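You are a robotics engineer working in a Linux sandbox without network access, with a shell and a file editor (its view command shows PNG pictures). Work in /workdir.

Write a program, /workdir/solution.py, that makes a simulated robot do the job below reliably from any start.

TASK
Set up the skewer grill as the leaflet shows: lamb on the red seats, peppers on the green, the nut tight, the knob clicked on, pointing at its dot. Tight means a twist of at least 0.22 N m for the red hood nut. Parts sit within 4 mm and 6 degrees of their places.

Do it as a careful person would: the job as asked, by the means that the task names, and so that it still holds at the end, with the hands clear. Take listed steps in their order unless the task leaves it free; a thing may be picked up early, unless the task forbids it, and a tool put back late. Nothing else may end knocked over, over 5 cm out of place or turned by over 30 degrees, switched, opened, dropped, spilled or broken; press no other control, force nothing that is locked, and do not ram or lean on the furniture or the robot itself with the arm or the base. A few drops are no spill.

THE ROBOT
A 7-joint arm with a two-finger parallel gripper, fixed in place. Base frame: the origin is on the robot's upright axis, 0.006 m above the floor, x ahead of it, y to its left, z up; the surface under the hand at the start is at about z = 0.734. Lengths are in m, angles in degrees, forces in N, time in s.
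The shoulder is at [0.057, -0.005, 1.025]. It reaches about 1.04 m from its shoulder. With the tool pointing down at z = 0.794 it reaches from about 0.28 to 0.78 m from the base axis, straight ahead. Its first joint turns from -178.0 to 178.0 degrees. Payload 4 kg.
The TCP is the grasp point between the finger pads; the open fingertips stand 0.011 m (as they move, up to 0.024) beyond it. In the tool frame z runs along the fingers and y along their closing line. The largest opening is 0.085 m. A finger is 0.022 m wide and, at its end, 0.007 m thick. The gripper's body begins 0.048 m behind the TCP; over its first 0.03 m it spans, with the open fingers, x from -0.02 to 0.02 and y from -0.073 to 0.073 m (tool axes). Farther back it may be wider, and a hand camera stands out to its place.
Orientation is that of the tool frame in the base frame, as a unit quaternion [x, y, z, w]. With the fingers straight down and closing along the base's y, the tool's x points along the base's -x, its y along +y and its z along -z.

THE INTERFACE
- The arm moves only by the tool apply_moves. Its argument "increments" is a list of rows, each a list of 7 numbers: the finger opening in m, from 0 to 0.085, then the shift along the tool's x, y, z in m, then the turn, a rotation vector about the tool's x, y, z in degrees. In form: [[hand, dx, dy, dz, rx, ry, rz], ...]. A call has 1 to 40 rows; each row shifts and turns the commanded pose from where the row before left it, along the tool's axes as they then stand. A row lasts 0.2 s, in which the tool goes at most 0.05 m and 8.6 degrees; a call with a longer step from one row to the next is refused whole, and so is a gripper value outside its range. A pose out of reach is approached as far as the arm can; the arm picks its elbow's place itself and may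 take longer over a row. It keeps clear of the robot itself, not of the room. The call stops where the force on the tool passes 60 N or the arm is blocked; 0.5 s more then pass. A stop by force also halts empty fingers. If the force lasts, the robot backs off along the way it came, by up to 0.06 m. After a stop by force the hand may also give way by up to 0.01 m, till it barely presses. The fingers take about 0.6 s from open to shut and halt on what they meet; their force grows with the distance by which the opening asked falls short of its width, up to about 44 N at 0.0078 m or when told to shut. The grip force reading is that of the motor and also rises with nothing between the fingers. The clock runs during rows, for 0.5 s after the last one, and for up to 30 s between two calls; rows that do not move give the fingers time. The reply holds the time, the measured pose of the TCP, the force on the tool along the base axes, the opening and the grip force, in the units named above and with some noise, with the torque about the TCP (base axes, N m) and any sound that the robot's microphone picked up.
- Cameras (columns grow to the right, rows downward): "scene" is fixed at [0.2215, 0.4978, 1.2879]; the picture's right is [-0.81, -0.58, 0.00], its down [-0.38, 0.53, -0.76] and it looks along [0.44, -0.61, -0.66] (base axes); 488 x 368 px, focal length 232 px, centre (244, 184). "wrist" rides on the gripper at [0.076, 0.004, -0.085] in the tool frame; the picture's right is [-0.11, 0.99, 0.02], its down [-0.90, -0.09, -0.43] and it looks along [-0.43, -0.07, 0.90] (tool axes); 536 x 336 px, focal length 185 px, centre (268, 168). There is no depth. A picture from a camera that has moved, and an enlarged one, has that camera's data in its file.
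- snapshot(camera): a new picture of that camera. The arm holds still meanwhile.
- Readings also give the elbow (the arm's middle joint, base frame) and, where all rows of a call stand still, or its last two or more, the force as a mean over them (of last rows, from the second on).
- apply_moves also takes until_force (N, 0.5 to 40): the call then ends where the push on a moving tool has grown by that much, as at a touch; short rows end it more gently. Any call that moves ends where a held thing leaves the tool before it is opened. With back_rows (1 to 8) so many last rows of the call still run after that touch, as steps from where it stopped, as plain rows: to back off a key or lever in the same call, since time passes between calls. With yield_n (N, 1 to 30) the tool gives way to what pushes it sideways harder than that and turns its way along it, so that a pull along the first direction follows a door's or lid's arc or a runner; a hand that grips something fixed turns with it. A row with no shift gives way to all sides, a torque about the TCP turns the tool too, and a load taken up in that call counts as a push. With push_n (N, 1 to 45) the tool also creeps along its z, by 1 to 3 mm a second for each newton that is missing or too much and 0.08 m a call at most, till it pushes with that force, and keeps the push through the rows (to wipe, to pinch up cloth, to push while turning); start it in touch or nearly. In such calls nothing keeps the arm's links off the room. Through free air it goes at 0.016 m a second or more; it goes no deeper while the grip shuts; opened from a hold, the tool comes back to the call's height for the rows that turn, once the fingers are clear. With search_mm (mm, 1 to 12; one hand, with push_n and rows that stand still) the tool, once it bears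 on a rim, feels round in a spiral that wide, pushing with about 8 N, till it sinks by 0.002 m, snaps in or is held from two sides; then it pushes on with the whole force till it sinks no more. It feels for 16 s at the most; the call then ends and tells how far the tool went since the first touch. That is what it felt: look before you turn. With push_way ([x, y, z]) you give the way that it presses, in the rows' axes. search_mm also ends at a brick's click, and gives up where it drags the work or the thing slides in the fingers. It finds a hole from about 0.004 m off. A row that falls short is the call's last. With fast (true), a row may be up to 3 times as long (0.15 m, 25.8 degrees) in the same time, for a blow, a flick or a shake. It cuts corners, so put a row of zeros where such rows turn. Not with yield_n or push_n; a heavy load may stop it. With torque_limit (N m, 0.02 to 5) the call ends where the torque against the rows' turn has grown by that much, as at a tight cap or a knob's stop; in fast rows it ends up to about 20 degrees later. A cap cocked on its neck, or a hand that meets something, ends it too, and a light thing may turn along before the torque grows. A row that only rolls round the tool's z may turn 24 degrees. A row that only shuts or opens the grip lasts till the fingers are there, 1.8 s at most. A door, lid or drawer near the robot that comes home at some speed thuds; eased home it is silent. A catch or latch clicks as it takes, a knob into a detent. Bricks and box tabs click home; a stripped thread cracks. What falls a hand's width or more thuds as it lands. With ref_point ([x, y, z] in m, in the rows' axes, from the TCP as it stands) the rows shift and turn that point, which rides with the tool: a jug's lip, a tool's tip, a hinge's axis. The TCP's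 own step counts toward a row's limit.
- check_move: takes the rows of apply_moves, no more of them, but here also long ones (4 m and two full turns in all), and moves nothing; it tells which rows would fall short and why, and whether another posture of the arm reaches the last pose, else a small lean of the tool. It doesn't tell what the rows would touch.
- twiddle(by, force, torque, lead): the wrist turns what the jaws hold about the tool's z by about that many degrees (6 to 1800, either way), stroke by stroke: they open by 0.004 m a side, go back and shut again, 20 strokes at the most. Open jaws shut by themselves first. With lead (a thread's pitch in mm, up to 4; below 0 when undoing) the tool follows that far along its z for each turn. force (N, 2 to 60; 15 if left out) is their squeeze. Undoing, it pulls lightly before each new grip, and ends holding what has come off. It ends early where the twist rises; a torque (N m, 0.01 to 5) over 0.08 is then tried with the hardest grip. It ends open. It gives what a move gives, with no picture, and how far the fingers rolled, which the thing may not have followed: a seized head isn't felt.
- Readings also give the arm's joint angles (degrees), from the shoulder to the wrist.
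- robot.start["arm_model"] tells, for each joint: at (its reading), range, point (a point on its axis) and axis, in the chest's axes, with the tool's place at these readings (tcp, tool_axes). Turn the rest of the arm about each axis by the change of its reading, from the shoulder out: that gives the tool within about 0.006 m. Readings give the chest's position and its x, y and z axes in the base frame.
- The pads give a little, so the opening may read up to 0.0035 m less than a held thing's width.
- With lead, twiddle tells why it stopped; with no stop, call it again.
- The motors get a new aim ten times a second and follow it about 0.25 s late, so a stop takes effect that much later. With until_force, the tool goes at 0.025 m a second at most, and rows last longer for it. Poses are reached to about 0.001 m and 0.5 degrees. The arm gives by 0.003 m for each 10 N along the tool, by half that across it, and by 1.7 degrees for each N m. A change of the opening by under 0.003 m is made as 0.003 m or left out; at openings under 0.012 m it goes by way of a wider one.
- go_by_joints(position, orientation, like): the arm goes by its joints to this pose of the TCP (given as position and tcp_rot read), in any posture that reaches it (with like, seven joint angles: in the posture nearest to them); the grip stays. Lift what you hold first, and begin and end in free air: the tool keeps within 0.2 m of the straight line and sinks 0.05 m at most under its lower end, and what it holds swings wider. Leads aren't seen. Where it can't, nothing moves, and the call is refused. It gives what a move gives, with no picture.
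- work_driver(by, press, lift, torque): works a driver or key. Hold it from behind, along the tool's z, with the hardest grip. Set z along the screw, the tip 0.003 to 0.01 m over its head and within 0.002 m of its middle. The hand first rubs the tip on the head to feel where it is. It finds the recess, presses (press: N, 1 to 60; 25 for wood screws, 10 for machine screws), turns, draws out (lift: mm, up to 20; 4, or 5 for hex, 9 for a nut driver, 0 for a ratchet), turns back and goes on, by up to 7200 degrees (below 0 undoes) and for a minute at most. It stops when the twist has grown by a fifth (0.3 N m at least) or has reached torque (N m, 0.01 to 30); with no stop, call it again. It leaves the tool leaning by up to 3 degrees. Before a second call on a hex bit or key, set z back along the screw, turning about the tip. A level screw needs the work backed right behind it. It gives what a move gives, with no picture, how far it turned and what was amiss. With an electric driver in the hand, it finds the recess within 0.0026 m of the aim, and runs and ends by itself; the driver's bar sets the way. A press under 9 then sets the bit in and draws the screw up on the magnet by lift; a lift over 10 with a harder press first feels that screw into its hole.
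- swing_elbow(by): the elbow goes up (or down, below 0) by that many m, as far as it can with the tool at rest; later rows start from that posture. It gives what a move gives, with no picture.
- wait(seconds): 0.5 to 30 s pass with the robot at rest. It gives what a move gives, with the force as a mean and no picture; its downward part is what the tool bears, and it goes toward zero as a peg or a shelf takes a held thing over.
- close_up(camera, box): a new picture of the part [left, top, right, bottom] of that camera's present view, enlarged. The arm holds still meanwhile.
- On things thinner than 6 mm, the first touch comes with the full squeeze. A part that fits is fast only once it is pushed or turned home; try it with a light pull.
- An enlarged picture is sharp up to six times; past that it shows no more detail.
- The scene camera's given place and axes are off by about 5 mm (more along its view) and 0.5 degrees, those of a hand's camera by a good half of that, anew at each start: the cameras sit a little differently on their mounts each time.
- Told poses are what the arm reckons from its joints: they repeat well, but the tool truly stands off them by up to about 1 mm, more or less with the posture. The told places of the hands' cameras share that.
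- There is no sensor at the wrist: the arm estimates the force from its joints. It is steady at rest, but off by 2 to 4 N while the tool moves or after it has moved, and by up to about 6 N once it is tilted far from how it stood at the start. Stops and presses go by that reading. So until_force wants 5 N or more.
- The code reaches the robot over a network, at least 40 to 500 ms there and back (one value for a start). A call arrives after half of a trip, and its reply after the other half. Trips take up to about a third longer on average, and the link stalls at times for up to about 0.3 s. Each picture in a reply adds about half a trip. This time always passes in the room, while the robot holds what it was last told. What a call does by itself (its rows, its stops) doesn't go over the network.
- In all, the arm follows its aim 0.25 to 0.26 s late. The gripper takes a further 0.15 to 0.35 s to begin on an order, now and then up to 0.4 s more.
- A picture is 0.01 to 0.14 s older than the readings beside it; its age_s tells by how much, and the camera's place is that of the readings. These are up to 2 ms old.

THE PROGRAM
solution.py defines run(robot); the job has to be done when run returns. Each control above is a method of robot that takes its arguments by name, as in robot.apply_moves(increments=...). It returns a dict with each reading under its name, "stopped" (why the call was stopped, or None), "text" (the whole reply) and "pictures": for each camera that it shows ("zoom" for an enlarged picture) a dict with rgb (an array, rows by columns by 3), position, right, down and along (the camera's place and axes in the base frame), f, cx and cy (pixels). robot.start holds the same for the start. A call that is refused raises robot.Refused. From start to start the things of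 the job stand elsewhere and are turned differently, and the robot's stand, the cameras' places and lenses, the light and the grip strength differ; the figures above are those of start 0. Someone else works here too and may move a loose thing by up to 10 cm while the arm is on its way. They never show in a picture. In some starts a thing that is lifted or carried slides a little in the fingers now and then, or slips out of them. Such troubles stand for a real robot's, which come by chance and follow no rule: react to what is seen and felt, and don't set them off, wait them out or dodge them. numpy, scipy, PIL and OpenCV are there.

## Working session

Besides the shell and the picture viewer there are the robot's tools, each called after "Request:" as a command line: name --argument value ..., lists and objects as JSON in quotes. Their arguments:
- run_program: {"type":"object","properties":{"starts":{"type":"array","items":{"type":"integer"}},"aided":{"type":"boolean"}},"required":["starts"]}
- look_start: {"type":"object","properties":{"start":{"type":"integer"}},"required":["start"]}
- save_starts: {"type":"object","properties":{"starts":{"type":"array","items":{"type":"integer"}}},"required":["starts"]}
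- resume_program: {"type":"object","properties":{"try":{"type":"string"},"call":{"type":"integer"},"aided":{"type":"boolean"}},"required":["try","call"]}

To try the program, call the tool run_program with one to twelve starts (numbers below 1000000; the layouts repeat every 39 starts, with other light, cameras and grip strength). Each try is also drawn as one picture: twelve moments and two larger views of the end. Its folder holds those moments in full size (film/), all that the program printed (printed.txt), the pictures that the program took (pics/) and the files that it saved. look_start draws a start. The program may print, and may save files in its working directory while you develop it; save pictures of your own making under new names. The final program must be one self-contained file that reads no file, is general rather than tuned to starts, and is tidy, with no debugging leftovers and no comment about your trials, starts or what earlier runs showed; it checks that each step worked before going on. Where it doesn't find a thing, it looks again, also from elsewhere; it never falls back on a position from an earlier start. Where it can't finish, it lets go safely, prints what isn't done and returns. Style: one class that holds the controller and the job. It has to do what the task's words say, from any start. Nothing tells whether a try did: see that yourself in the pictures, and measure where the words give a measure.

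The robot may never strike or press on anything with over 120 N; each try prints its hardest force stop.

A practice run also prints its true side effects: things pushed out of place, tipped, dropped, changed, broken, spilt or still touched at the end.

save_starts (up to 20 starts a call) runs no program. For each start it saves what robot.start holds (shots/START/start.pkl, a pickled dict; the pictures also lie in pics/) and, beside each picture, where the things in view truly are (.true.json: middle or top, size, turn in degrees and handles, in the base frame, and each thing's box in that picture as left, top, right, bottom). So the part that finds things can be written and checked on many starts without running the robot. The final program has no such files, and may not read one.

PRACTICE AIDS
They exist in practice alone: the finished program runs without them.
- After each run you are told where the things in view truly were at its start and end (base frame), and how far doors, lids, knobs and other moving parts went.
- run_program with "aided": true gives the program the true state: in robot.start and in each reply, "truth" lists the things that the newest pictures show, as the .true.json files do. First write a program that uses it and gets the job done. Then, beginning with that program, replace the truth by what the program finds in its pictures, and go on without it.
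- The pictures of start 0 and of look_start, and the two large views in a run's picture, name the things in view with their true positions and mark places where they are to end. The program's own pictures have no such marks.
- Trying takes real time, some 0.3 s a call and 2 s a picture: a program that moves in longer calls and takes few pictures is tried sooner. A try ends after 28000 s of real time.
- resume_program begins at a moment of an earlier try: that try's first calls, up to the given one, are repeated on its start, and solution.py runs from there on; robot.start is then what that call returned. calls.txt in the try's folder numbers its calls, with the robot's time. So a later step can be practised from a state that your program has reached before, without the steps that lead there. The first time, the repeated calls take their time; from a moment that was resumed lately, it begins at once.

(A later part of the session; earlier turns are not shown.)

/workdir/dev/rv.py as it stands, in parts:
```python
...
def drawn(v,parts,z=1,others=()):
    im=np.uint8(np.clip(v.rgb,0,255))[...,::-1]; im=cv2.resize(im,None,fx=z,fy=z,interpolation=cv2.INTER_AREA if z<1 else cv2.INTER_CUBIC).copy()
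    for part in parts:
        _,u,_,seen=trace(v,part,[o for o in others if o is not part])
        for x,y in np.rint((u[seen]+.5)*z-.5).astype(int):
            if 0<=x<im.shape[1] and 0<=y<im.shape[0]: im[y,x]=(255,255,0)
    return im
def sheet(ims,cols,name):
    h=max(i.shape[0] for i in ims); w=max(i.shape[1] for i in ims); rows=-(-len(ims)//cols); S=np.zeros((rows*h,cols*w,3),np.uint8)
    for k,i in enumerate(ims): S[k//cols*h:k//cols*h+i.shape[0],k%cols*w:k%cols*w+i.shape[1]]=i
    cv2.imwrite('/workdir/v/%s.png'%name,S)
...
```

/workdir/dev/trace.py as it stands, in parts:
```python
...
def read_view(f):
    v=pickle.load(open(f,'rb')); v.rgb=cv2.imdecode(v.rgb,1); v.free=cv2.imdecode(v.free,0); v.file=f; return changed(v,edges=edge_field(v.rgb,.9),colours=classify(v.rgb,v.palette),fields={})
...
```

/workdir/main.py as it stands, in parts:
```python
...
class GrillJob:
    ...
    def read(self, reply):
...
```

Request:
run_program --starts '[69,71,73,75,56,70]'

```text
start 69: the program ran to its end; ended at 1632 s after 918 calls; force stops 0; side effects: none; picture: runs/033_start69/film.png
truly, at the start (base frame, m): skewer grill middle [0.518, 0.14, 0.849], turned -99.0 degrees; drip cup middle [0.5, 0.521, 0.763], turned -20.0 degrees; drip cup middle [0.481, 0.435, 0.763], turned 14.0 degrees; drip cup middle [0.43, 0.378, 0.763], turned 74.0 degrees; drip cup middle [0.557, 0.461, 0.763], turned 179.0 degrees; drip cup middle [0.536, 0.406, 0.763], turned -73.0 degrees; drip cup middle [0.492, 0.349, 0.763], turned 35.0 degrees; lamb skewer middle [0.584, -0.223, 0.821], turned -133.0 degrees; pepper skewer middle [0.664, -0.207, 0.754], turned -175.0 degrees; lamb skewer middle [0.618, -0.092, 0.821], turned -105.0 degrees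; pepper skewer middle [0.63, -0.05, 0.821], turned -105.0 degrees; lamb skewer middle [0.606, -0.136, 0.821], turned -105.0 degrees; pepper skewer middle [0.621, -0.304, 0.754], turned -14.0 degrees; heater guard middle [0.691, 0.468, 0.811], turned -37.0 degrees; grill hood middle [0.448, -0.154, 0.762], turned -116.0 degrees; red hood nut middle [0.585, 0.377, 0.758], turned 86.0 degrees
truly, at the end (base frame, m): skewer grill middle [0.518, 0.14, 0.849], turned -99.0 degrees; drip cup middle [0.495, 0.175, 0.792], turned 140.0 degrees; drip cup middle [0.532, 0.075, 0.792], turned -50.0 degrees; drip cup middle [0.484, 0.115, 0.792], turned 151.0 degrees; drip cup middle [0.591, 0.095, 0.792], turned -60.0 degrees; drip cup middle [0.602, 0.157, 0.792], turned 36.0 degrees; lamb skewer middle [0.535, 0.072, 0.854], turned -99.0 degrees; pepper skewer middle [0.481, 0.111, 0.854], turned 12.0 degrees; lamb skewer middle [0.493, 0.177, 0.854], turned 122.0 degrees; pepper skewer middle [0.592, 0.09, 0.854], turned 47.0 degrees; lamb skewer middle [0.601, 0.161, 0.854], turned -65.0 degrees; pepper skewer middle [0.551, 0.2, 0.854], turned -96.0 degrees; heater guard middle [0.543, 0.134, 0.84], turned -101.0 degrees; grill hood middle [0.543, 0.135, 0.937], turned -106.0 degrees; red hood nut middle [0.543, 0.136, 0.962], turned 114.0 degrees; orange timer knob middle [0.42, 0.156, 0.78], turned -101.0 degrees
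Mishap: the cup is not where it was.
The grill is set up.

start 71: the program ran to its end; ended at 3320 s after 2387 calls; force stops 0; side effects: none; picture: runs/033_start71/film.png
truly, at the start (base frame, m): skewer grill middle [0.475, 0.222, 0.845], turned -103.0 degrees; drip cup middle [0.391, 0.572, 0.76], turned 5.0 degrees; drip cup middle [0.38, 0.46, 0.76], turned -44.0 degrees; drip cup middle [0.386, 0.389, 0.76], turned 30.0 degrees; drip cup middle [0.473, 0.541, 0.76], turned 56.0 degrees; drip cup middle [0.459, 0.474, 0.76], turned -78.0 degrees; drip cup middle [0.444, 0.404, 0.76], turned -90.0 degrees; lamb skewer middle [0.733, 0.026, 0.752], turned 93.0 degrees; pepper skewer middle [0.584, -0.061, 0.817], turned -92.0 degrees; lamb skewer middle [0.587, 0.027, 0.817], turned -92.0 degrees; pepper skewer middle [0.583, -0.103, 0.817], turned -92.0 degrees; lamb skewer middle [0.655, -0.03, 0.75], turned -25.0 degrees; pepper skewer middle [0.518, -0.185, 0.755], turned 35.0 degrees; heater guard middle [0.603, 0.601, 0.797], turned -177.0 degrees; grill hood middle [0.463, -0.027, 0.759], turned -87.0 degrees; red hood nut middle [0.619, 0.399, 0.756], turned 169.0 degrees
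truly, at the end (base frame, m): skewer grill middle [0.475, 0.222, 0.845], turned -103.0 degrees; drip cup middle [0.442, 0.197, 0.788], turned -27.0 degrees; drip cup middle [0.486, 0.157, 0.788], turned 108.0 degrees; drip cup middle [0.455, 0.258, 0.788], turned -168.0 degrees; drip cup middle [0.518, 0.275, 0.797], turned -21.0 degrees; drip cup middle [0.545, 0.175, 0.789], turned -131.0 degrees; lamb skewer middle [0.487, 0.154, 0.849], turned -173.0 degrees; pepper skewer middle [0.544, 0.169, 0.849], turned 117.0 degrees; lamb skewer middle [0.565, 0.237, 0.849], turned -56.0 degrees; pepper skewer middle [0.537, 0.23, 0.833], turned 167.0 degrees; lamb skewer middle [0.457, 0.26, 0.849], turned -92.0 degrees; pepper skewer middle [0.513, 0.27, 0.853], turned 154.0 degrees; heater guard middle [0.499, 0.216, 0.836], turned -169.0 degrees; grill hood middle [0.464, -0.028, 0.759], turned -87.0 degrees; red hood nut middle [0.618, 0.399, 0.756], turned 169.0 degrees; orange timer knob middle [0.565, 0.414, 0.758], turned -88.0 degrees
Mishap: the guard slipped out of the fingers.
Mishap: the pepper skewer is not where it was.
Mishap: no pepper skewer can be gripped.
Mishap: no pepper skewer can be gripped.
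Mishap: no pepper skewer can be gripped.
Mishap: no pepper skewer can be gripped.
Mishap: no pepper skewer can be gripped.
Mishap: no pepper skewer can be gripped.
Not done: cup, pepper skewer, hood, nut, knob

start 73: the program ran to its end; ended at 1536 s after 983 calls; force stops 0; side effects: none; picture: runs/033_start73/film.png
truly, at the start (base frame, m): skewer grill middle [0.489, 0.178, 0.87], turned -75.0 degrees; drip cup middle [0.334, 0.462, 0.773], turned 59.0 degrees; drip cup middle [0.351, 0.4, 0.773], turned 57.0 degrees; drip cup middle [0.379, 0.324, 0.773], turned 135.0 degrees; drip cup middle [0.423, 0.533, 0.773], turned 136.0 degrees; drip cup middle [0.429, 0.421, 0.773], turned 63.0 degrees; drip cup middle [0.486, 0.375, 0.773], turned 67.0 degrees; lamb skewer middle [0.672, -0.094, 0.838], turned -79.0 degrees; pepper skewer middle [0.645, 0.048, 0.838], turned -79.0 degrees; lamb skewer middle [0.577, -0.048, 0.774], turned -14.0 degrees; pepper skewer middle [0.752, -0.105, 0.765], turned 174.0 degrees; lamb skewer middle [0.797, 0.016, 0.764], turned -48.0 degrees; pepper skewer middle [0.618, -0.179, 0.776], turned 5.0 degrees; heater guard middle [0.559, 0.581, 0.826], turned 133.0 degrees; grill hood middle [0.415, -0.108, 0.774], turned -77.0 degrees; red hood nut middle [0.626, 0.431, 0.768], turned 157.0 degrees
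truly, at the end (base frame, m): skewer grill middle [0.489, 0.178, 0.87], turned -75.0 degrees; drip cup middle [0.582, 0.169, 0.807], turned 64.0 degrees; drip cup middle [0.498, 0.251, 0.807], turned 126.0 degrees; drip cup middle [0.45, 0.202, 0.807], turned -109.0 degrees; drip cup middle [0.534, 0.12, 0.807], turned -98.0 degrees; drip cup middle [0.468, 0.138, 0.807], turned 87.0 degrees; drip cup middle [0.564, 0.233, 0.807], turned 74.0 degrees; lamb skewer middle [0.537, 0.122, 0.875], turned -59.0 degrees; pepper skewer middle [0.582, 0.165, 0.875], turned -40.0 degrees; lamb skewer middle [0.56, 0.237, 0.875], turned 17.0 degrees; pepper skewer middle [0.47, 0.133, 0.875], turned 169.0 degrees; lamb skewer middle [0.448, 0.206, 0.875], turned -121.0 degrees; pepper skewer middle [0.498, 0.255, 0.875], turned -77.0 degrees; heater guard middle [0.516, 0.185, 0.86], turned 139.0 degrees; grill hood middle [0.516, 0.186, 0.966], turned -3.0 degrees; red hood nut middle [0.516, 0.185, 0.993], turned -164.0 degrees
Mishap: the pepper skewer is not where it was.
The grill is set up.

start 75: the program ran to its end; ended at 1565 s after 856 calls; force stops 0; side effects: none; picture: runs/033_start75/film.png
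truly, at the start (base frame, m): skewer grill middle [0.478, 0.127, 0.859], turned -90.0 degrees; drip cup middle [0.346, 0.465, 0.764], turned -133.0 degrees; drip cup middle [0.385, 0.357, 0.764], turned 158.0 degrees; drip cup middle [0.369, 0.246, 0.764], turned 163.0 degrees; drip cup middle [0.428, 0.472, 0.764], turned -157.0 degrees; drip cup middle [0.457, 0.373, 0.764], turned -81.0 degrees; drip cup middle [0.472, 0.298, 0.764], turned 153.0 degrees; lamb skewer middle [0.689, -0.064, 0.754], turned -156.0 degrees; pepper skewer middle [0.642, -0.17, 0.828], turned -83.0 degrees; lamb skewer middle [0.63, -0.077, 0.828], turned -84.0 degrees; pepper skewer middle [0.703, -0.201, 0.756], turned 10.0 degrees; lamb skewer middle [0.636, -0.126, 0.828], turned -114.0 degrees; pepper skewer middle [0.617, -0.198, 0.826], turned -77.0 degrees; heater guard middle [0.583, 0.497, 0.817], turned -96.0 degrees; grill hood middle [0.41, -0.195, 0.764], turned -58.0 degrees; red hood nut middle [0.577, 0.361, 0.76], turned 135.0 degrees
truly, at the end (base frame, m): skewer grill middle [0.478, 0.127, 0.859], turned -90.0 degrees; drip cup middle [0.447, 0.092, 0.796], turned 34.0 degrees; drip cup middle [0.506, 0.196, 0.796], turned -149.0 degrees; drip cup middle [0.505, 0.059, 0.796], turned 94.0 degrees; drip cup middle [0.447, 0.16, 0.796], turned -38.0 degrees; drip cup middle [0.565, 0.094, 0.796], turned -78.0 degrees; drip cup middle [0.565, 0.16, 0.796], turned 161.0 degrees; lamb skewer middle [0.45, 0.163, 0.864], turned -25.0 degrees; lamb skewer middle [0.569, 0.159, 0.864], turned -74.0 degrees; pepper skewer middle [0.45, 0.094, 0.864], turned 62.0 degrees; lamb skewer middle [0.503, 0.054, 0.864], turned 90.0 degrees; pepper skewer middle [0.566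, 0.091, 0.864], turned -24.0 degrees; heater guard middle [0.505, 0.127, 0.849], turned -110.0 degrees; grill hood middle [0.506, 0.126, 0.953], turned -51.0 degrees; red hood nut middle [0.506, 0.127, 0.981], turned -82.0 degrees; orange timer knob middle [0.371, 0.127, 0.784], turned -89.0 degrees
The grill is set up.

start 56: the program ran to its end; ended at 1673 s after 1012 calls; force stops 0; side effects: none; picture: runs/033_start56/film.png
truly, at the start (base frame, m): skewer grill middle [0.378, 0.204, 0.86], turned -65.0 degrees; drip cup middle [0.274, 0.54, 0.769], turned 107.0 degrees; drip cup middle [0.283, 0.457, 0.769], turned 163.0 degrees; drip cup middle [0.253, 0.365, 0.764], turned -83.0 degrees; drip cup middle [0.358, 0.553, 0.769], turned -170.0 degrees; drip cup middle [0.345, 0.487, 0.769], turned 15.0 degrees; drip cup middle [0.407, 0.398, 0.769], turned -29.0 degrees; lamb skewer middle [0.598, -0.048, 0.83], turned -111.0 degrees; pepper skewer middle [0.585, -0.096, 0.83], turned -93.0 degrees; lamb skewer middle [0.643, 0.034, 0.759], turned 16.0 degrees; pepper skewer middle [0.569, 0.087, 0.83], turned -44.0 degrees; lamb skewer middle [0.589, 0.0, 0.83], turned -79.0 degrees; pepper skewer middle [0.671, -0.187, 0.759], turned 120.0 degrees; heater guard middle [0.551, 0.608, 0.81], turned 164.0 degrees; grill hood middle [0.364, -0.11, 0.768], turned -81.0 degrees; red hood nut middle [0.545, 0.453, 0.765], turned -178.0 degrees
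truly, at the end (base frame, m): skewer grill middle [0.378, 0.204, 0.86], turned -65.0 degrees; drip cup middle [0.466, 0.211, 0.8], turned 115.0 degrees; drip cup middle [0.429, 0.157, 0.8], turned 116.0 degrees; drip cup middle [0.337, 0.221, 0.8], turned 32.0 degrees; drip cup middle [0.374, 0.274, 0.8], turned -65.0 degrees; drip cup middle [0.364, 0.163, 0.8], turned -141.0 degrees; drip cup middle [0.439, 0.269, 0.8], turned -4.0 degrees; lamb skewer middle [0.428, 0.153, 0.865], turned 96.0 degrees; pepper skewer middle [0.373, 0.277, 0.865], turned 131.0 degrees; lamb skewer middle [0.333, 0.224, 0.865], turned 19.0 degrees; pepper skewer middle [0.469, 0.206, 0.865], turned 151.0 degrees; lamb skewer middle [0.44, 0.274, 0.865], turned -62.0 degrees; pepper skewer middle [0.364, 0.159, 0.865], turned 8.0 degrees; heater guard middle [0.401, 0.216, 0.851], turned 179.0 degrees; grill hood middle [0.401, 0.216, 0.951], turned 18.0 degrees; red hood nut middle [0.402, 0.216, 0.978], turned 111.0 degrees
Mishap: the cup slipped out of the fingers.
Mishap: the cup slipped out of the fingers.
The grill is set up.

start 70: the program ran to its end; ended at 1480 s after 968 calls; force stops 0; side effects: none; picture: runs/033_start70/film.png
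truly, at the start (base frame, m): skewer grill middle [0.416, 0.113, 0.838], turned -107.0 degrees; drip cup middle [0.363, 0.437, 0.756], turned -165.0 degrees; drip cup middle [0.42, 0.33, 0.756], turned -70.0 degrees; drip cup middle [0.359, 0.257, 0.756], turned 158.0 degrees; drip cup middle [0.445, 0.45, 0.756], turned 114.0 degrees; drip cup middle [0.481, 0.368, 0.756], turned 157.0 degrees; drip cup middle [0.446, 0.253, 0.756], turned 168.0 degrees; lamb skewer middle [0.594, -0.089, 0.747], turned -178.0 degrees; pepper skewer middle [0.59, -0.234, 0.748], turned 10.0 degrees; lamb skewer middle [0.527, -0.136, 0.811], turned -104.0 degrees; pepper skewer middle [0.513, -0.261, 0.811], turned -62.0 degrees; lamb skewer middle [0.523, -0.178, 0.811], turned -95.0 degrees; pepper skewer middle [0.581, -0.324, 0.747], turned -176.0 degrees; heater guard middle [0.648, 0.444, 0.793], turned -128.0 degrees; grill hood middle [0.372, -0.24, 0.755], turned 128.0 degrees; red hood nut middle [0.564, 0.341, 0.752], turned -23.0 degrees
truly, at the end (base frame, m): skewer grill middle [0.417, 0.113, 0.838], turned -107.0 degrees; drip cup middle [0.423, 0.049, 0.784], turned 139.0 degrees; drip cup middle [0.383, 0.093, 0.784], turned -77.0 degrees; drip cup middle [0.481, 0.062, 0.784], turned 61.0 degrees; drip cup middle [0.499, 0.119, 0.784], turned 162.0 degrees; lamb skewer middle [0.425, 0.045, 0.843], turned 170.0 degrees; pepper skewer middle [0.484, 0.059, 0.843], turned 60.0 degrees; lamb skewer middle [0.498, 0.124, 0.843], turned -67.0 degrees; pepper skewer middle [0.457, 0.167, 0.843], turned -5.0 degrees; pepper skewer middle [0.38, 0.095, 0.843], turned 180.0 degrees; heater guard middle [0.441, 0.106, 0.83], turned -180.0 degrees; grill hood middle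 [0.441, 0.106, 0.922], turned -162.0 degrees; red hood nut middle [0.44, 0.106, 0.946], turned 143.0 degrees; orange timer knob middle [0.326, 0.141, 0.773], turned -107.0 degrees; skewer board middle [0.403, -0.19, 0.749], turned -95.0 degrees
Mishap: the cup slipped out of the fingers.
Mishap: the lamb skewer slipped out of the fingers.
The grill is set up.
```

```bash
cd /workdir; ./lg 033_start69 033_start73 033_start75 033_start56 033_start70 | cut -c1-170 | head -90
```

```text
== 033_start69 1926/1588 refused 3
#88 16 parts 
  ok: cup@88 cup@112
#117 pregrasp 0.52 0.01 [-0.019 0.012 0.018]
#117 MISHAP the cup is not where it was
  ok: +c cup@165 cup@189 cup@215 cup@240 cup@264 gua@290 lam@320 pep@357 lam@398 lam@435 pep@471 pep*@510
#525 hold 0.69 [-4.2 -0.8 5.5] [-0. 0. -0.]
  ok: +p pep@556 hoo@622 nut@659
call 685 {'went': [0.0003, -0.0001, -0.0007]} F [-0.6, -6.9, 7.3]
#686 searched -1.72
call 727 {'row 8: the torque grew by the amount asked'} F [0.1, 0.0, 1.0]
call 735 {'row 8: the torque grew by the amount asked'} F [-0.9, 1.5, -0.3]
call 791 {'row 12: the torque grew by the amount asked'} F [-0.1, 1.2, 2.1]
call 795 {'row 2: the torque grew by the amount asked'} F [1.3, 0.0, 0.3]
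  ok: kno@800
#841 pointer 0.82 [-0.329 0.032 0.511] 1.42
#847 top [0.314 0.58 0.243] 3.68 [-0.53 0. -0.848]
#881 END [] cpu 202 mem 741
#893 pointer 0.8 [-0.113 -0.021 -0.857] 1.42
== 033_start73 1861/1499 refused 4
#90 16 parts 
  ok: cup@90 cup@117 cup@144 cup@172 cup@198 cup@226 gua@254 lam@286 pep@328 lam@363 pep@399 lam*@439 +l lam@490 pep@523
#529 MISHAP the pepper is not where it was
  ok: pep*@579
#589 hold 0.39 [-1.2 0.2 0.9] [0. 0. 0.]
  ok: +p pep@621 hoo@689 nut@724
call 753 {'went': [-0.0001, 0.0001, -0.0011]} F [0.8, 0.7, 8.6]
#754 searched -2.0
call 854 {'row 12: the torque grew by the amount asked'} F [-0.2, -0.9, 1.1]
call 858 {'row 2: the torque grew by the amount asked'} F [0.3, -1.3, 0.8]
  ok: kno@863
#881 grill 0.37 429 [2.2 -0.1 0.]
#901 pointer 0.75 [0.667 0.525 0.282] -1.01
#909 top [-0.142 0.664 0.866] 4.32 [-0.375 0. -0.927]
#944 END [] cpu 212 mem 706
#958 pointer 0.82 [0.136 0.164 -0.59] -0.94
== 033_start75 1954/1519 refused 3
#90 16 parts lea:0.46/31
  ok: cup@90 cup@117 cup@144 cup@171 cup@199 cup@227
#246 grill 0.5 800 [1.9 0.2 0.]
  ok: gua@254 lam@287 pep@324 pep@362 lam@403 lam@442 pep@480
#494 hold 0.37 [1. -1.1 0.3] [0. 0. -0.]
#504 point 0.55 [76.8 0.3 22.7]
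  ok: hoo@547 nut@585
call 610 {'went': [-0.0001, 0.0001, -0.0003]} F [-1.4, -1.3, 5.0]
#611 searched -1.28
call 724 {'row 12: the torque grew by the amount asked'} F [-0.3, 1.2, -2.8]
call 728 {'row 2: the torque grew by the amount asked'} F [0.5, 0.4, -2.9]
  ok: kno@733
#747 hold 0.83 [0.112 -0.609 0.397] [1.9 3. 2.7]
#753 grill 0.34 477 [0.7 -1.5 0.]
#774 pointer 0.76 [-0.18 -0.233 -0.027] -1.76
#781 top [0.206 -0.26 0.278] 4.45 [-0.53 0. -0.848]
#816 END [] cpu 294 mem 737
#831 pointer 0.73 [-0.6 -0.5 -1.] -1.9
== 033_start56 2018/1633 refused 0
#88 16 parts boa:0.48/0
  ok: cup@88 cup@114
call 126 {'row 11: the held thing left the tool'} F [-4.5, -0.9, 1.5]
#126 MISHAP the cup slipped out of the fingers
  ok: +c cup@175 cup@201 cup@227 cup@254
call 269 go_by_joints {'stopped': 'the held thing left the tool'} F [-2.5, 0.1, 3.0]
#269 MISHAP the cup slipped out of the fingers
  ok: +c cup@318 cup@344
#362 hold 0.43 [-3.6 0.3 -2.6] [-0.4 -1.8 0.1]
  ok: gua@372 lam@405 pep@443 lam@485 pep@524 pep@564 lam@602 hoo@667 nut@705
call 729 {'row 6: sank', 'went': [-0.0003, -0.0003, -0.0001]} F [-3.9, -1.2, 1.3]
#730 searched 0.55
call 855 {'row 3: the torque grew by the amount asked'} F [-1.1, -1.2, 3.1]
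call 859 {'row 2: the torque grew by the amount asked'} F [-3.4, -0.4, 0.6]
  ok: kno@864
#887 height 8.79
call 888 {'row 6: sank', 'went': [-0.0004, -0.0006, -0.0078]} F [-2.8, -1.2, 6.0]
#889 searched 1.07
#909 pointer 0.8 [0.161 -0.053 0.457] -5.42
#934 pointer 0.8 [-0.698 0.042 0.742] -1.78
#943 top [0.222 -0.081 0.537] 5.67 [-0.669 0. -0.743]
#977 END [] cpu 219 mem 750
#991 pointer 0.76 [-0.188 -0.268 -0.84] -2.21
== 033_start70 1922/1443 refused 0
#89 16 parts lea:0.40/31 cup:0.48/1 cup:0.47/2
  ok: cup@89 cup@117 cup@145 cup@174 cup@201
call 215 go_by_joints {'stopped': 'the held thing left the tool'} F [0.3, -0.5, 0.6]
#215 MISHAP the cup slipped out of the fingers
  ok: +c cup@264 cup@290 gua@314 lam@344 pep@379 lam@417
call 427 {'row 11: the held thing left the tool'} F [1.1, -1.6, 0.2]
#427 MISHAP the lamb slipped out of the fingers
  ok: +l lam@475 lam@511 pep@549 pep@590 hoo@653 nut@690
call 714 {'went': [0.0023, 0.002, 0.0004]} F [-8.1, -8.8, 11.5]
#715 searched -0.8
```

```bash
cd /workdir && grep -n -E "PLAN|MISHAP|found|heard|height|searched" runs/033_start71/log.txt | cut -d: -f2- | cut -c1-150 | sed -n '12,70p'
```

```text
619/436 #252 height 0.58
623/440 #256 PLAN guard [0.602 0.601 0.736] -9.71 [0.    0.    0.041] [-0.643  0.    -0.766]
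646/465 #270 MISHAP the guard slipped out of the fingers
710/516 #318 found guard [0.605 0.559 0.809] 0.69 0
711/516 #318 PLAN guard [0.605 0.558 0.746] -9.62 [0.    0.    0.041] [-0.643  0.    -0.766]
763/569 #343 height 0.36
770/573 #350 PLAN lamb skewer [0.585 0.03  0.746] -11.47 [-0.055 -0.032  0.044] [-0.743  0.    -0.669]
816/616 #381 height 1.06
827/622 #389 PLAN pepper skewer [ 0.582 -0.107  0.746] -10.78 [-0.    -0.064  0.044] [-0.743  0.    -0.669]
883/675 #420 height 3.93
897/681 #428 PLAN pepper skewer [ 0.582 -0.061  0.746] -10.53 [-0.055  0.032  0.044] [-0.743  0.    -0.669]
953/735 #463 height 0.76
965/741 #471 PLAN lamb skewer [0.686 0.03  0.752] -5.09 [ 0.055 -0.032  0.044] [-0.857  0.    -0.515]
1024/803 #507 height -6.57
1067/835 #525 height -7.18
1101/860 #542 height 4.74
   call 545 apply_moves {'heard': 'thud'} F [1.2, -1.3, -0.8]
1112/866 #549 PLAN pepper skewer [ 0.493 -0.12   0.769] 4.76 None [0.94  0.    0.342]
1119/876 #554 MISHAP the pepper skewer is not where it was
1226/1014 #663 found lamb skewer [0.435 0.402 0.761] 0.73 87
1231/1014 #663 PLAN lamb skewer [0.436 0.469 0.758] -2.17 [ 0.055 -0.032  0.044] [-0.743  0.    -0.669]
   REFUSED 678 go_by_joints it found no way there; nothing moved [ 45.  26.  -4. 105.  55.  38.   4.]
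1285/1083 #695 height 1.06
1298/1089 #703 PLAN lamb skewer [0.661 0.037 0.752] 4.88 None [0.94  0.    0.342]
   REFUSED 718 go_by_joints it found no way there; nothing moved [ 69.  52.   0.  52.  21. 105. 157.]
1368/1166 #750 found lamb skewer [0.38  0.462 0.76 ] 0.76 88
1369/1166 #750 PLAN lamb skewer [0.423 0.513 0.758] -6.95 [0.    0.064 0.044] [-0.857  0.    -0.515]
   REFUSED 765 go_by_joints it found no way there; nothing moved [-15.  20.   0.  85. -50. 108. -60.]
   REFUSED 765 go_by_joints it found no way there; nothing moved [ 14.  26. -11. 104. -62.  46.   5.]
   REFUSED 765 go_by_joints it found no way there; nothing moved [ 28.  30. -17. 114. -67.  15.  37.]
1439/1226 #783 height 0.74
1451/1232 #790 PLAN pepper skewer [ 0.495 -0.12   0.77 ] 11.15 [-0.    -0.064  0.044] [-0.857  0.    -0.515]
1527/1294 #826 height 11.79
   REFUSED 828 go_by_joints it found no way there; nothing moved [ 15.  45.   0.  53. -29. 101. -59.]
1581/1329 #849 height 2.95
1593/1335 #857 MISHAP no pepper skewer can be gripped
1710/1471 #966 MISHAP no pepper skewer can be gripped
1997/1840 #1244 MISHAP no pepper skewer can be gripped
2265/2203 #1521 MISHAP no pepper skewer can be gripped
2531/2567 #1798 MISHAP no pepper skewer can be gripped
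2798/2923 #2077 MISHAP no pepper skewer can be gripped
```

View /workdir/runs/033_start71/film.png

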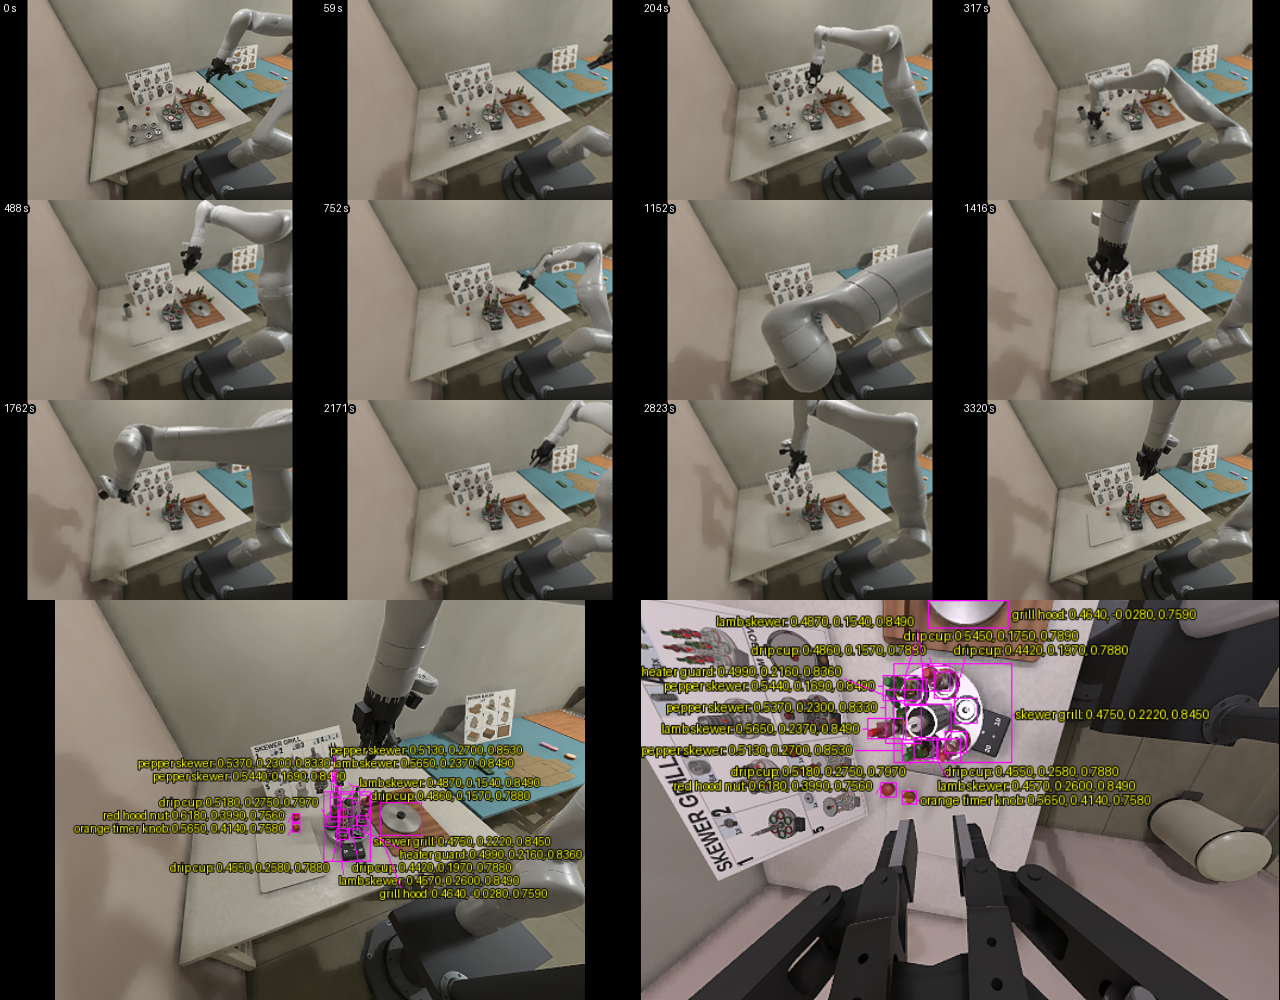

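```bash
cd /workdir && awk '/#350 PLAN/{f=1} f{print} /#554 MISHAP/{exit}' runs/033_start71/log.txt | sed -E 's/^[0-9]+\/[0-9]+ //; s/  +/ /g' | cut -c1-170; grep -E "sits|inspect" runs/033_start71/log.txt | awk '/#5[5-9]|#6[0-6]/' | sed -E 's/^[0-9]+\/[0-9]+ //; s/  +/ /g'; head -5 runs/033_start71/log.txt | cut -c1-400
```

```text
#350 PLAN lamb skewer [0.585 0.03 0.746] -11.47 [-0.055 -0.032 0.044] [-0.743 0. -0.669]
#355 pregrasp 0.72 0.72 [ 0.263 -0.774 -0.317]
#363 hold 0.74 [-0.614 0.163 -0.042] [-0. -0. 0.]
#367 hold 0.77 [-0.111 -0.158 0.205] [ 0. 0. -0.]
#371 point 0.64 [-3.9 -0.4 -0. ]
#375 hold 0.82 [ 0.254 0.108 -0.312] [-0. -0. 0.]
#376 grill 0.59 542 [ 0.013 -0.041 -0. ]
 call 381 apply_moves {'stopped': 'touch'} F [-0.1, 2.5, 2.7]
#381 height 1.06
#384 after
#389 sits lamb skewer 0.77 [-0.373 0.164 0.51 ] 2.22
#389 state saved
#389 PLAN pepper skewer [ 0.582 -0.107 0.746] -10.78 [-0. -0.064 0.044] [-0.743 0. -0.669]
#394 pregrasp 0.71 0.67 [-0.258 0.359 -0.076]
#402 hold 0.73 [-0.8 -0. 1.2] [-0. 0. 0.]
#409 hold 0.71 [-0.033 -0.175 0.324] [-0. -0. 0.]
#409 point 0.74 [-2.3 0.7 0. ]
#414 hold 0.62 [-0.108 0.086 0.137] [-0. -0. 0.]
#415 grill 0.63 610 [0.759 0.047 0. ]
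 call 420 apply_moves {'stopped': 'touch'} F [0.4, -0.8, 1.2]
#420 height 3.93
#423 after
#428 sits pepper skewer 0.71 [-0.035 -0.479 0.354] 2.58
#428 state saved
#428 PLAN pepper skewer [ 0.582 -0.061 0.746] -10.53 [-0.055 0.032 0.044] [-0.743 0. -0.669]
#434 pregrasp 0.63 0.64 [ 0.7 -1.1 -0.1]
#442 hold 0.74 [-0.556 0.143 0.776] [-0. 0. 0.]
#449 hold 0.69 [-0.563 -0.273 0.501] [-0. 0. 0.]
#453 point 0.53 [-4. 0.1 -0.2]
#457 hold 0.76 [-0.083 -0.153 0.03 ] [-0. -0. 0.]
#458 grill 0.53 882 [ 0.069 -0.244 0. ]
 call 463 apply_moves {'stopped': 'touch'} F [0.2, 2.7, 1.2]
#463 height 0.76
#466 after
#471 sits pepper skewer 0.78 [-0.167 0.292 0.216] 0.59
#471 state saved
#471 PLAN lamb skewer [0.686 0.03 0.752] -5.09 [ 0.055 -0.032 0.044] [-0.857 0. -0.515]
#477 pregrasp 0.5 0.57 [-0.16 0.027 0.335]
#485 hold 0.59 [3.3 0.1 2.6] [-0. -0. 0.]
#491 hold 0.57 [-0.3 1.1 0.3] [-0. -0. 0.]
#495 point 0.53 [125.2 2.6 115.4]
#500 hold 0.86 [-1.3 -0. -0.3] [ 0. -0. 0.]
#502 grill 0.61 589 [0.877 0.593 0. ]
#507 height -6.57
#512 hold 0.9 [ 0.07 -0.138 -0.112] [ 0. -0. 0.]
#515 point 0.46 [0.001 0.876 0.117]
#518 hold 0.76 [ 0.306 -0.916 -0.826] [ 0. -0. 0.]
#520 grill 0.42 1026 [ 0.519 -0.555 0. ]
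#525 height -7.18
#530 hold 0.88 [-8.4 1.5 -4.3] [0. 0. 0.]
#533 point 0.51 [14.3 2.2 -0.2]
#536 hold 0.79 [-2. 1.3 0.4] [ 0. -0. 0.]
#537 grill 0.5 753 [ 0.278 -0.852 -0. ]
 call 542 apply_moves {'stopped': 'touch'} F [1.0, -1.6, -0.4]
#542 height 4.74
#544 after
 call 545 apply_moves {'heard': 'thud'} F [1.2, -1.3, -0.8]
#549 sits lamb skewer 0.47 [ 0.255 -0.216 0.594] 5.31
#549 state saved
#549 PLAN pepper skewer [ 0.493 -0.12 0.769] 4.76 None [0.94 0. 0.342]
#554 pregrasp 0.66 0.41 [ 0.008 -0.126 -0.112]
#554 MISHAP the pepper skewer is not where it was
#578 inspect 0.49 [ 0.038 -0.266 0. ] 0.15
#578 sits cup 0.71 [ 0.336 -0.863 0.609] 0.15
#578 sits cup 0.72 [ 0.269 -0.691 0.746] 0.34
#578 sits guard 0.72 [-1.3 -0.6 0.5] 0.13
#578 sits pepper skewer 0.69 [-0.7 -0.1 1.3] 3.54
#578 sits lamb skewer 0.72 [-0.8 0.8 1.6] 6.29
#578 sits pepper skewer 0.19 [ 0.6 -1.2 0.4] 6.26
#578 sits lamb skewer 0.14 [-0.085 0.063 0.409] 0.32
0/0 #0 state saved
335/146 #89 gri:0.77/0 lea:0.60/31 boa:0.58/0 lam:0.72/2 lam:0.61/98 lam:0.48/91 pep:0.75/101 pep:0.69/2 pep:0.65/2 hoo:0.71/0 gua:0.60/1 kno:0.73/3 nut:0.77/4 cup:0.67/0 cup:0.65/0 cup:0.65/0 cup:0.65/1 cup:0.64/0 cup:0.60/1 0.96
335/146 #89 state saved
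336/146 #89 PLAN cup [0.386 0.389 0.746] -10.47 [-0.055 -0.032  0.04 ] [-0.309  0.    -0.951]
357/185 #96 pregrasp 0.68 0.74 [-0.037 -0.07   0.071]
```

```bash
cd /workdir && cat dev/rv.py; sed -n '/^def sight_point(/,/^def sight_pointer/p' src/45_search.py; ls runs/033_start71 | grep -E "^(view|state|fit)0[345]" | tr '\n' ' '
```

```text
# helpers to look at the views/states of a run
import sys; sys.path.insert(0,'/workdir')
exec(open('/workdir/main.py').read()); exec(open('/workdir/dev/trace.py').read())
import glob
def states(run): return sorted(glob.glob('/workdir/runs/%s/state*.pkl'%run))
def job(run,i=0):
    f=states(run)[i] if isinstance(i,int) else '/workdir/runs/%s/state%s.pkl'%(run,i)
    j=GrillJob.__new__(GrillJob); vars(j).update(Up(f).load()); j.note=print; vars(j).setdefault('stand',[cylinder(j.arm.point[0], Z, 0.06, -0.5, 0.2), box(Z - 0.54 * X, np.eye(3), (0.5, 0.5, 1)),box(j.arm.point[0] - 0.35 * Z, np.eye(3), (0.12, 0.2, 0.2))]); j.twists=itertools.cycle((0,35,-35)); return j
def views(run,j=None,n=None):
    vs=[read_view(f) for f in sorted(glob.glob('/workdir/runs/%s/view*.pkl'%run))[:n]]
    return [corrected(v,j.errors) for v in vs] if j else vs
def drawn(v,parts,z=1,others=()):
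    im=np.uint8(np.clip(v.rgb,0,255))[...,::-1]; im=cv2.resize(im,None,fx=z,fy=z,interpolation=cv2.INTER_AREA if z<1 else cv2.INTER_CUBIC).copy()
    for part in parts:
        _,u,_,seen=trace(v,part,[o for o in others if o is not part])
        for x,y in np.rint((u[seen]+.5)*z-.5).astype(int):
            if 0<=x<im.shape[1] and 0<=y<im.shape[0]: im[y,x]=(255,255,0)
    return im
def sheet(ims,cols,name):
    h=max(i.shape[0] for i in ims); w=max(i.shape[1] for i in ims); rows=-(-len(ims)//cols); S=np.zeros((rows*h,cols*w,3),np.uint8)
    for k,i in enumerate(ims): S[k//cols*h:k//cols*h+i.shape[0],k%cols*w:k%cols*w+i.shape[1]]=i
    cv2.imwrite('/workdir/v/%s.png'%name,S)
def save(j,f): Pk(open(f,'wb')).dump({k:v for k,v in vars(j).items() if k not in('robot','twists','note')})
def redetect(run):
    j=job(run,int(states(run)[0].endswith('0000.pkl'))); j.places=[]; vs=views(run,j,7); j.loose=[]; t=time.time(); j.detect(vs[1:],in_room(j.table,(-0.23,0,0)),0.6)
    print(run,'%.0fs'%(time.time()-t),' '.join('%s:%.2f/%.0f'%(p.kind.name[:3],p.score,angle_between(p.axes[:,2],Z)) for p in j.loose)); return j,vs
def fits(run,ns,name='a',cols=3,h=420):
    ims=[]
    for n in ns:
        fs=sorted(glob.glob('/workdir/runs/%s/fit%04d_*.pkl'%(run,n))); vs,p0,others,a,k,p=Up(fs[-1]).load(); v=vs[-1]
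        im=drawn(v,[p],min(h/v.rgb.shape[0],536/v.rgb.shape[1]),others); cv2.putText(im,str(n),(4,16),0,.5,(0,255,255)); ims.append(im)
    sheet(ims,cols,name)
def relative(part,position,axes): return carried(part,-position@axes,axes.T)
def sight_point(views, skewer):
    """A held skewer, turned about its handle until its point is where the pictures show it."""
    def poses(axes):
        return in_room(skewer, pivot) - skewer.scale * axes @ pivot, axes

    pivot, pitches = skewer.grip.height * Z, np.arange(-70, 41)
    points, axes = poses(about(Y, pitches) @ skewer.axes)
    colours = paint_scores(views, skewer.kind, skewer.scale, points + skewer.scale * axes @ skewer.kind.middle, axes)
    rough = pitches[np.argmax(colours + 0.2 * (pitches == 0))]
    pitch, roll = grid(np.arange(-14, 14, 0.2), np.arange(-3, 3, 0.1))
    points, axes = poses(about(Y, rough + pitch) @ about(np.cross(Y, skewer.axes[:, 2]), roll) @ skewer.axes)
    scores = np.mean([point_scores(view, skewer, points, axes) for view in views], 0)
    best = np.argmax(scores - 0.03 * np.log1p(pitch ** 2 / 4 + roll ** 2))
    return changed(skewer, origin=points[best], axes=axes[best], score=scores[best])


def sight_pointer(views, knob, others):
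fit0318_0.pkl fit0318_1.pkl fit0318_2.pkl fit0318_3.pkl fit0318_4.pkl fit0318_5.pkl fit0324_0.pkl fit0324_1.pkl fit0338_0.pkl fit0350_0.pkl fit0355_0.pkl fit0355_1.pkl fit0376_0.pkl fit0389_0.pkl fit0394_0.pkl fit0394_1.pkl fit0415_0.pkl fit0428_0.pkl fit0434_0.pkl fit0434_1.pkl fit0458_0.pkl fit0471_0.pkl fit0477_0.pkl fit0477_1.pkl fit0502_0.pkl fit0520_0.pkl fit0537_0.pkl fit0549_0.pkl fit0554_0.pkl fit0554_1.pkl fit0578_0.pkl fit0578_1.pkl fit0578_2.pkl fit0578_3.pkl fit0578_4.pkl fit0578_5.pkl state0318.pkl state0350.pkl state0389.pkl state0428.pkl state0471.pkl state0549.pkl state0554.pkl view0300.pkl view0306.pkl view0312.pkl view0318.pkl view0324.pkl view0332.pkl view0337.pkl view0338.pkl view0350.pkl view0355.pkl view0363.pkl view0367.pkl view0371.pkl view0375.pkl view0376.pkl view0384.pkl view0389.pkl view0394.pkl view0402.pkl view0409.pkl view0414.pkl view0415.pkl view0423.pkl view0428.pkl view0434.pkl view0442.pkl view0449.pkl view0453.pkl view0457.pkl view0458.pkl view0466.pkl view0471.pkl view0477.pkl view0485.pkl view0491.pkl view0495.pkl view0500.pkl view0502.pkl view0512.pkl view0515.pkl view0518.pkl view0520.pkl view0530.pkl view0533.pkl view0536.pkl view0537.pkl view0544.pkl view0549.pkl view0554.pkl view0560.pkl view0566.pkl view0572.pkl view0578.pkl view0584.pkl view0590.pkl view0596.pkl 
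```

```bash
cd /workdir && python - <<'E'
exec(open('dev/rv.py').read())
ims=[]
for n in (477,485,491,495,500,502,515,520,533,537,544,549):
    v=read_view('runs/033_start71/view%04d.pkl'%n); im=drawn(v,[],min(420/v.rgb.shape[1],330/v.rgb.shape[0])); cv2.putText(im,str(n),(4,16),0,.5,(0,255,255)); ims.append(im)
sheet(ims,4,'a')
E
```

```text
(no output)
```

View /workdir/v/a.png

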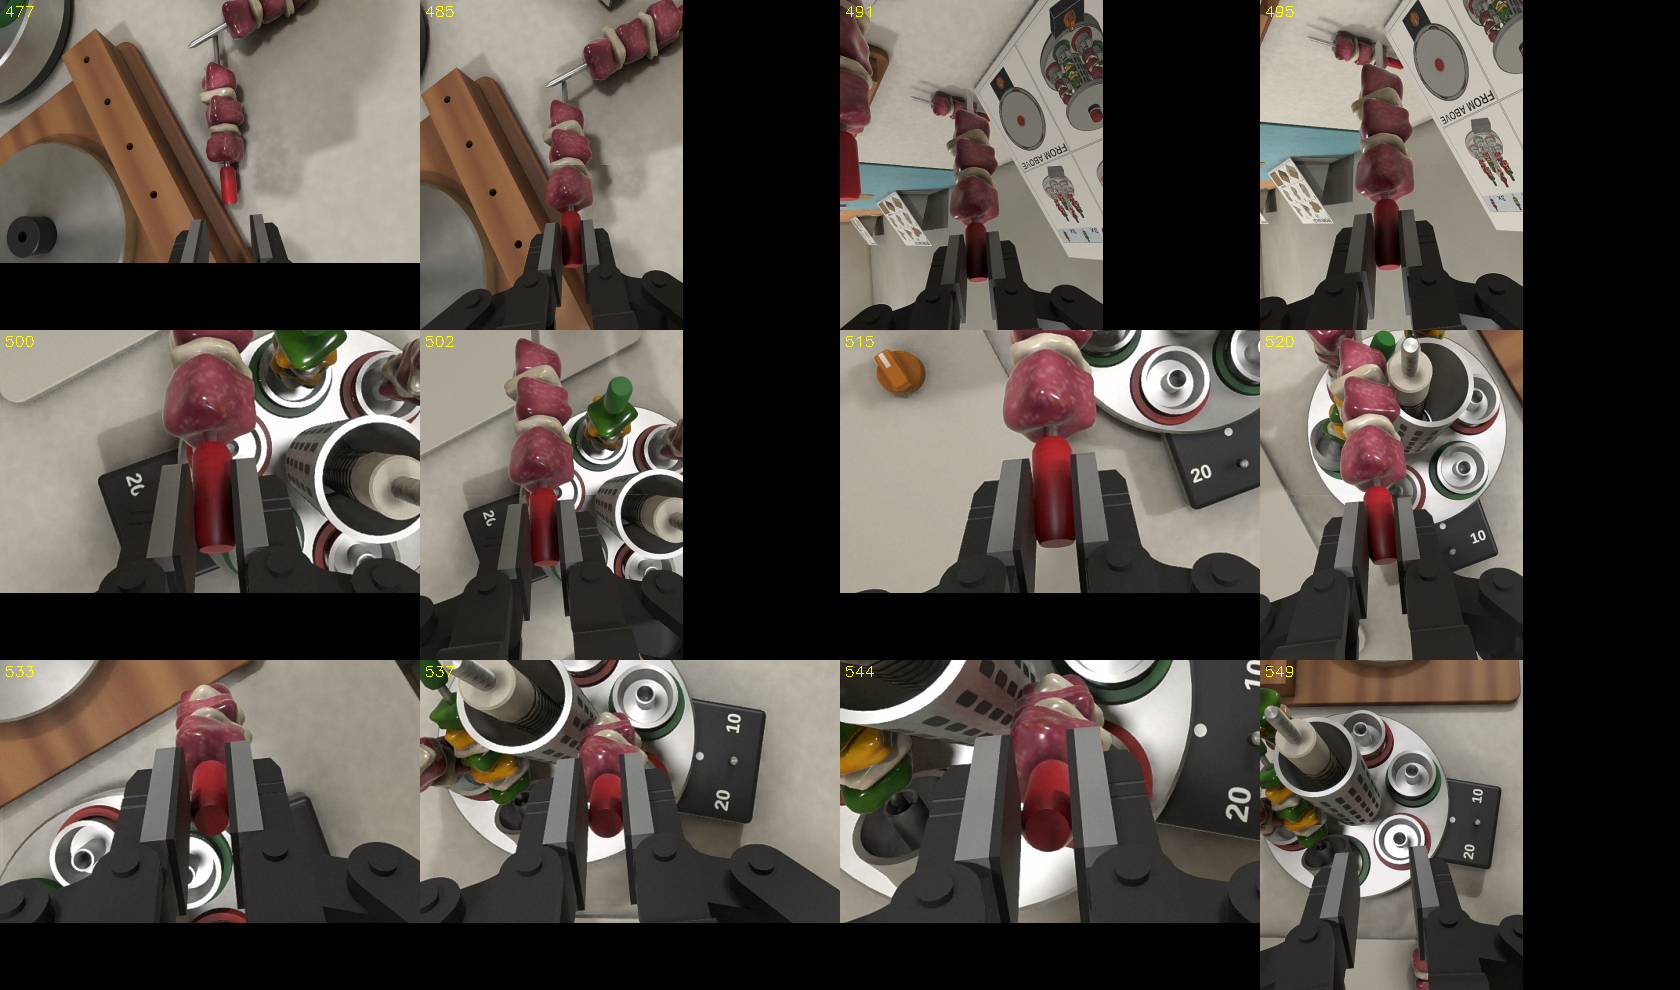

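```bash
cd /workdir && sed -n '/^def paint_scores(/,/^def [a-z_]*(/p' src/*.py | head -40; sed -n '/^def point_scores(/,/^def sight_point/p' src/45_search.py; sed -n '/^def evidence(/,/^def /p' src/*.py;  grep -h " point " runs/0[23]*/log.txt | awk '{gsub(/[\[\]]/," "); if ($5>15||$5<-15) print}' ; grep -l -E " point [0-9.]+ \[ *-?[0-9]{2,3}\." runs/0[23]*/log.txt; df -h /workdir | tail -1
```

```text
def paint_scores(views, kind, scale, middles, axes):
    """For each pose, the share of a kind's coloured spots that the pictures bear out."""
    points = middles[:, None] + scale * (kind.paint[:, :3] - kind.middle) @ transposed(axes)
    total, count = np.zeros((2, len(middles)))
    for view in views if len(kind.paint) else ():
        seen = np.flatnonzero(within(view, middles, -100))
        column, row = np.clip(np.rint(project(view, points[seen])[0]).astype(int).T, 0,
                              np.reshape(view.free.shape[::-1], (2, 1, 1)) - 1)
        facing = kind.paint[:, 3:6] @ apply(transposed(axes[seen]), unit(view.eye - middles[seen])).T
        weights = ramp(facing, -0.3, 0) * view.free[row, column]
        total[seen] += np.sum(weights * view.colours[row, column, kind.paint[:, 6:].astype(int)], 0)
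        count[seen] += weights.sum(0)
    return total / 255 / (count + 0.15 * len(kind.paint) + 0.01)


def stride(kind, spread):
def point_scores(view, skewer, points, axes):
    """For each pose of a skewer, how well a picture shows its rod tapering to an end at the point."""
    lines = ((0.6, 0.3), (2.3, 5.4), 0.6), ((2.5, 7), (2.5, 14), 0.4), ((2.5, -5), (2.5, 2), -0.3)
    across = unit(np.cross(axes[..., 2], view.eye - points))
    total = 0
    for (start, end, weight), side in itertools.product(lines, (-1, 1)):
        plane = np.stack([side * across, axes[..., 2]], 1) * MM * skewer.scale
        pixels = project(view, points[:, None] + np.linspace(start, end, 6) @ plane)[0]
        field = sample(view.edges, pixels)
        power = np.maximum(-dot(field, doubled(unit(pixels[:, -1:] - pixels[:, :1]))) - 0.8 * norm(field), 0) * 5
        total = total + weight / 2 * np.mean(np.sqrt(power) / (np.sqrt(power) + 2), 1)
    return total


def sight_point(views, skewer):
def evidence(view, part):
    """How many points of a fitted part's outline a view bears out."""
    return part.score * trace(view, part)[3].sum()


def sight_hold(view, held):
1067/885 #538 point 0.8  -15.3  -0.5   2.1 
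976/780 #559 MISHAP the skewer's point is out of sight
1114/891 #637 point 0.18  84.1  1.2 32.9 
1114/891 #637 MISHAP the skewer's point is out of sight
1003/782 #495 point 0.53  125.2   2.6 115.4 
1500/1277 #815 point 0.76  54.  -2.3 11.6 
1168/868 #504 point 0.55  76.8  0.3 22.7 
runs/020_start11/log.txt
runs/021_start35/log.txt
runs/021_start8/log.txt
runs/021_start9/log.txt
runs/024_start77/log.txt
runs/027_start116/log.txt
runs/028_start41/log.txt
runs/028_start52/log.txt
runs/029_start53/log.txt
runs/029_start58/log.txt
runs/033_start71/log.txt
runs/033_start75/log.txt
/dev/vda        252G   12G   70G  15% /
```

```bash
cd /workdir && cat src/40_fit.py | head -150
```

```text
# ---------------------------------------------------------------- fitting shapes to pictures

def thing(kind, origin, axes, scale):
    return Record(kind=kind, origin=origin, axes=axes, scale=scale, score=0.0)


def in_room(part, points):
    return part.origin + part.scale * np.asarray(points) @ part.axes.T


def in_part(part, points):
    return (points - part.origin) @ part.axes / part.scale


def unhidden(view, points, others):
    """Whether points are behind none of the other things."""
    seen = np.ones(len(points), bool)
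    for other in others:
        local, eye = in_part(other, points), in_part(other, view.eye)
        for piece in other.kind.shape:
            seen &= ~hidden_by(piece, local, eye, -2 * MM)
    return seen


def trace(view, part, others=()):
    """A part's outline in a view: its points, their pixels and normals, and which are in sight."""
    points, tangents = outline(part.kind.shape, in_part(part, view.eye), part.kind.spacing)
    pixels, ahead = (project(view, in_room(part, p))[0] for p in (points, points + 1e-5 * tangents))
    seen = (sample(view.free, pixels) > 0.9) & unhidden(view, in_room(part, points), others)
    return points, pixels, unit(ahead - pixels)[:, ::-1] * [1, -1], seen


def doubled(normals):
    return np.stack([normals[..., 0] ** 2 - normals[..., 1] ** 2, 2 * normals[..., 0] * normals[..., 1]], -1)


def pixels_per_metre(view, point):
    return view.f / max(project(view, point)[1], 0.06)


def nearest_edges(view, pixels, normals, reach):
    """Along each normal, the offset (pixels) to the likeliest edge within reach, and its weight."""
    offsets = np.arange(-np.ceil(reach) - 1, np.ceil(reach) + 1.1, 0.5)
    field = sample(view.edges, pixels[:, None] + offsets[:, None] * normals[:, None])
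    slope = np.sqrt(np.maximum(dot(field, doubled(normals)[:, None]) - 0.6 * norm(field), 0) / 0.4)
    left, here, right = slope[:, :-2], slope[:, 1:-1], slope[:, 2:]
    merit = ((here > left) & (here >= right)) * here / (here + 3) * np.exp(-(offsets[1:-1] / reach) ** 2)
    best = np.arange(len(pixels)), merit.argmax(1)
    fine = 0.25 * (right - left)[best] / np.maximum((2 * here - left - right)[best], 1e-6)
    return offsets[1:-1][best[1]] + np.clip(fine, -0.5, 0.5), (merit[best] > 0) * here[best] ** 2 / (here[best] ** 2 + 3)


def edge_targets(views, part, reach, others):
    """For each view: outline points, normals, where along them the edges lie, and the tolerance."""
    targets = []
    for view in views:
        points, pixels, normals, seen = trace(view, part, others)
        points, pixels, normals = points[seen], pixels[seen], normals[seen]
        span = np.clip(reach * pixels_per_metre(view, part.origin), 1.5, 25)
        offsets, weights = nearest_edges(view, pixels, normals, span)
        targets.append(Record(view=view, points=points, normals=normals, weights=weights, span=span,
                              places=dot(pixels, normals) + offsets))
    return targets


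def solve(targets, locate, spread, value):
    """Robust least squares for values, each about 'spread' from zero, that put outlines on edges."""
    def misses(trial):
        return np.concatenate([(dot(locate(trial, t.view, t.points), t.normals) - t.places) * 3 / t.span
                               for t in targets] + [trial / spread])

    trust = np.concatenate([t.weights for t in targets])
    miss = misses(value)
    slopes = np.array([(misses(value + step) - miss) / step.sum() for step in np.diag(spread * 1e-4)]).T
    change = np.zeros(len(value))
    for _ in range(5):
        now = miss + slopes @ change
        weights = np.ones(len(miss))
        weights[:len(trust)] = trust / (1 + (now[:len(trust)] / 1.5) ** 2) ** 2
        weighted = slopes.T * weights
        change -= np.linalg.solve(weighted @ slopes, weighted @ now)
    return value + change


def edge_score(views, part, others=()):
    """The share of a part's outline that lies on edges; much of it out of sight counts against it."""
    total = count = 0
    for view in views:
        _, pixels, normals, seen = trace(view, part, others)
        span = max(0.7 * MM * pixels_per_metre(view, part.origin), 1.0)
        offsets, weights = nearest_edges(view, pixels[seen], normals[seen], 1.5 * span)
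        total += np.sum(weights * np.exp(-0.5 * (offsets / span) ** 2))
        count += seen.sum() + 0.03 * len(seen)
    return total / max(count, 1)
```

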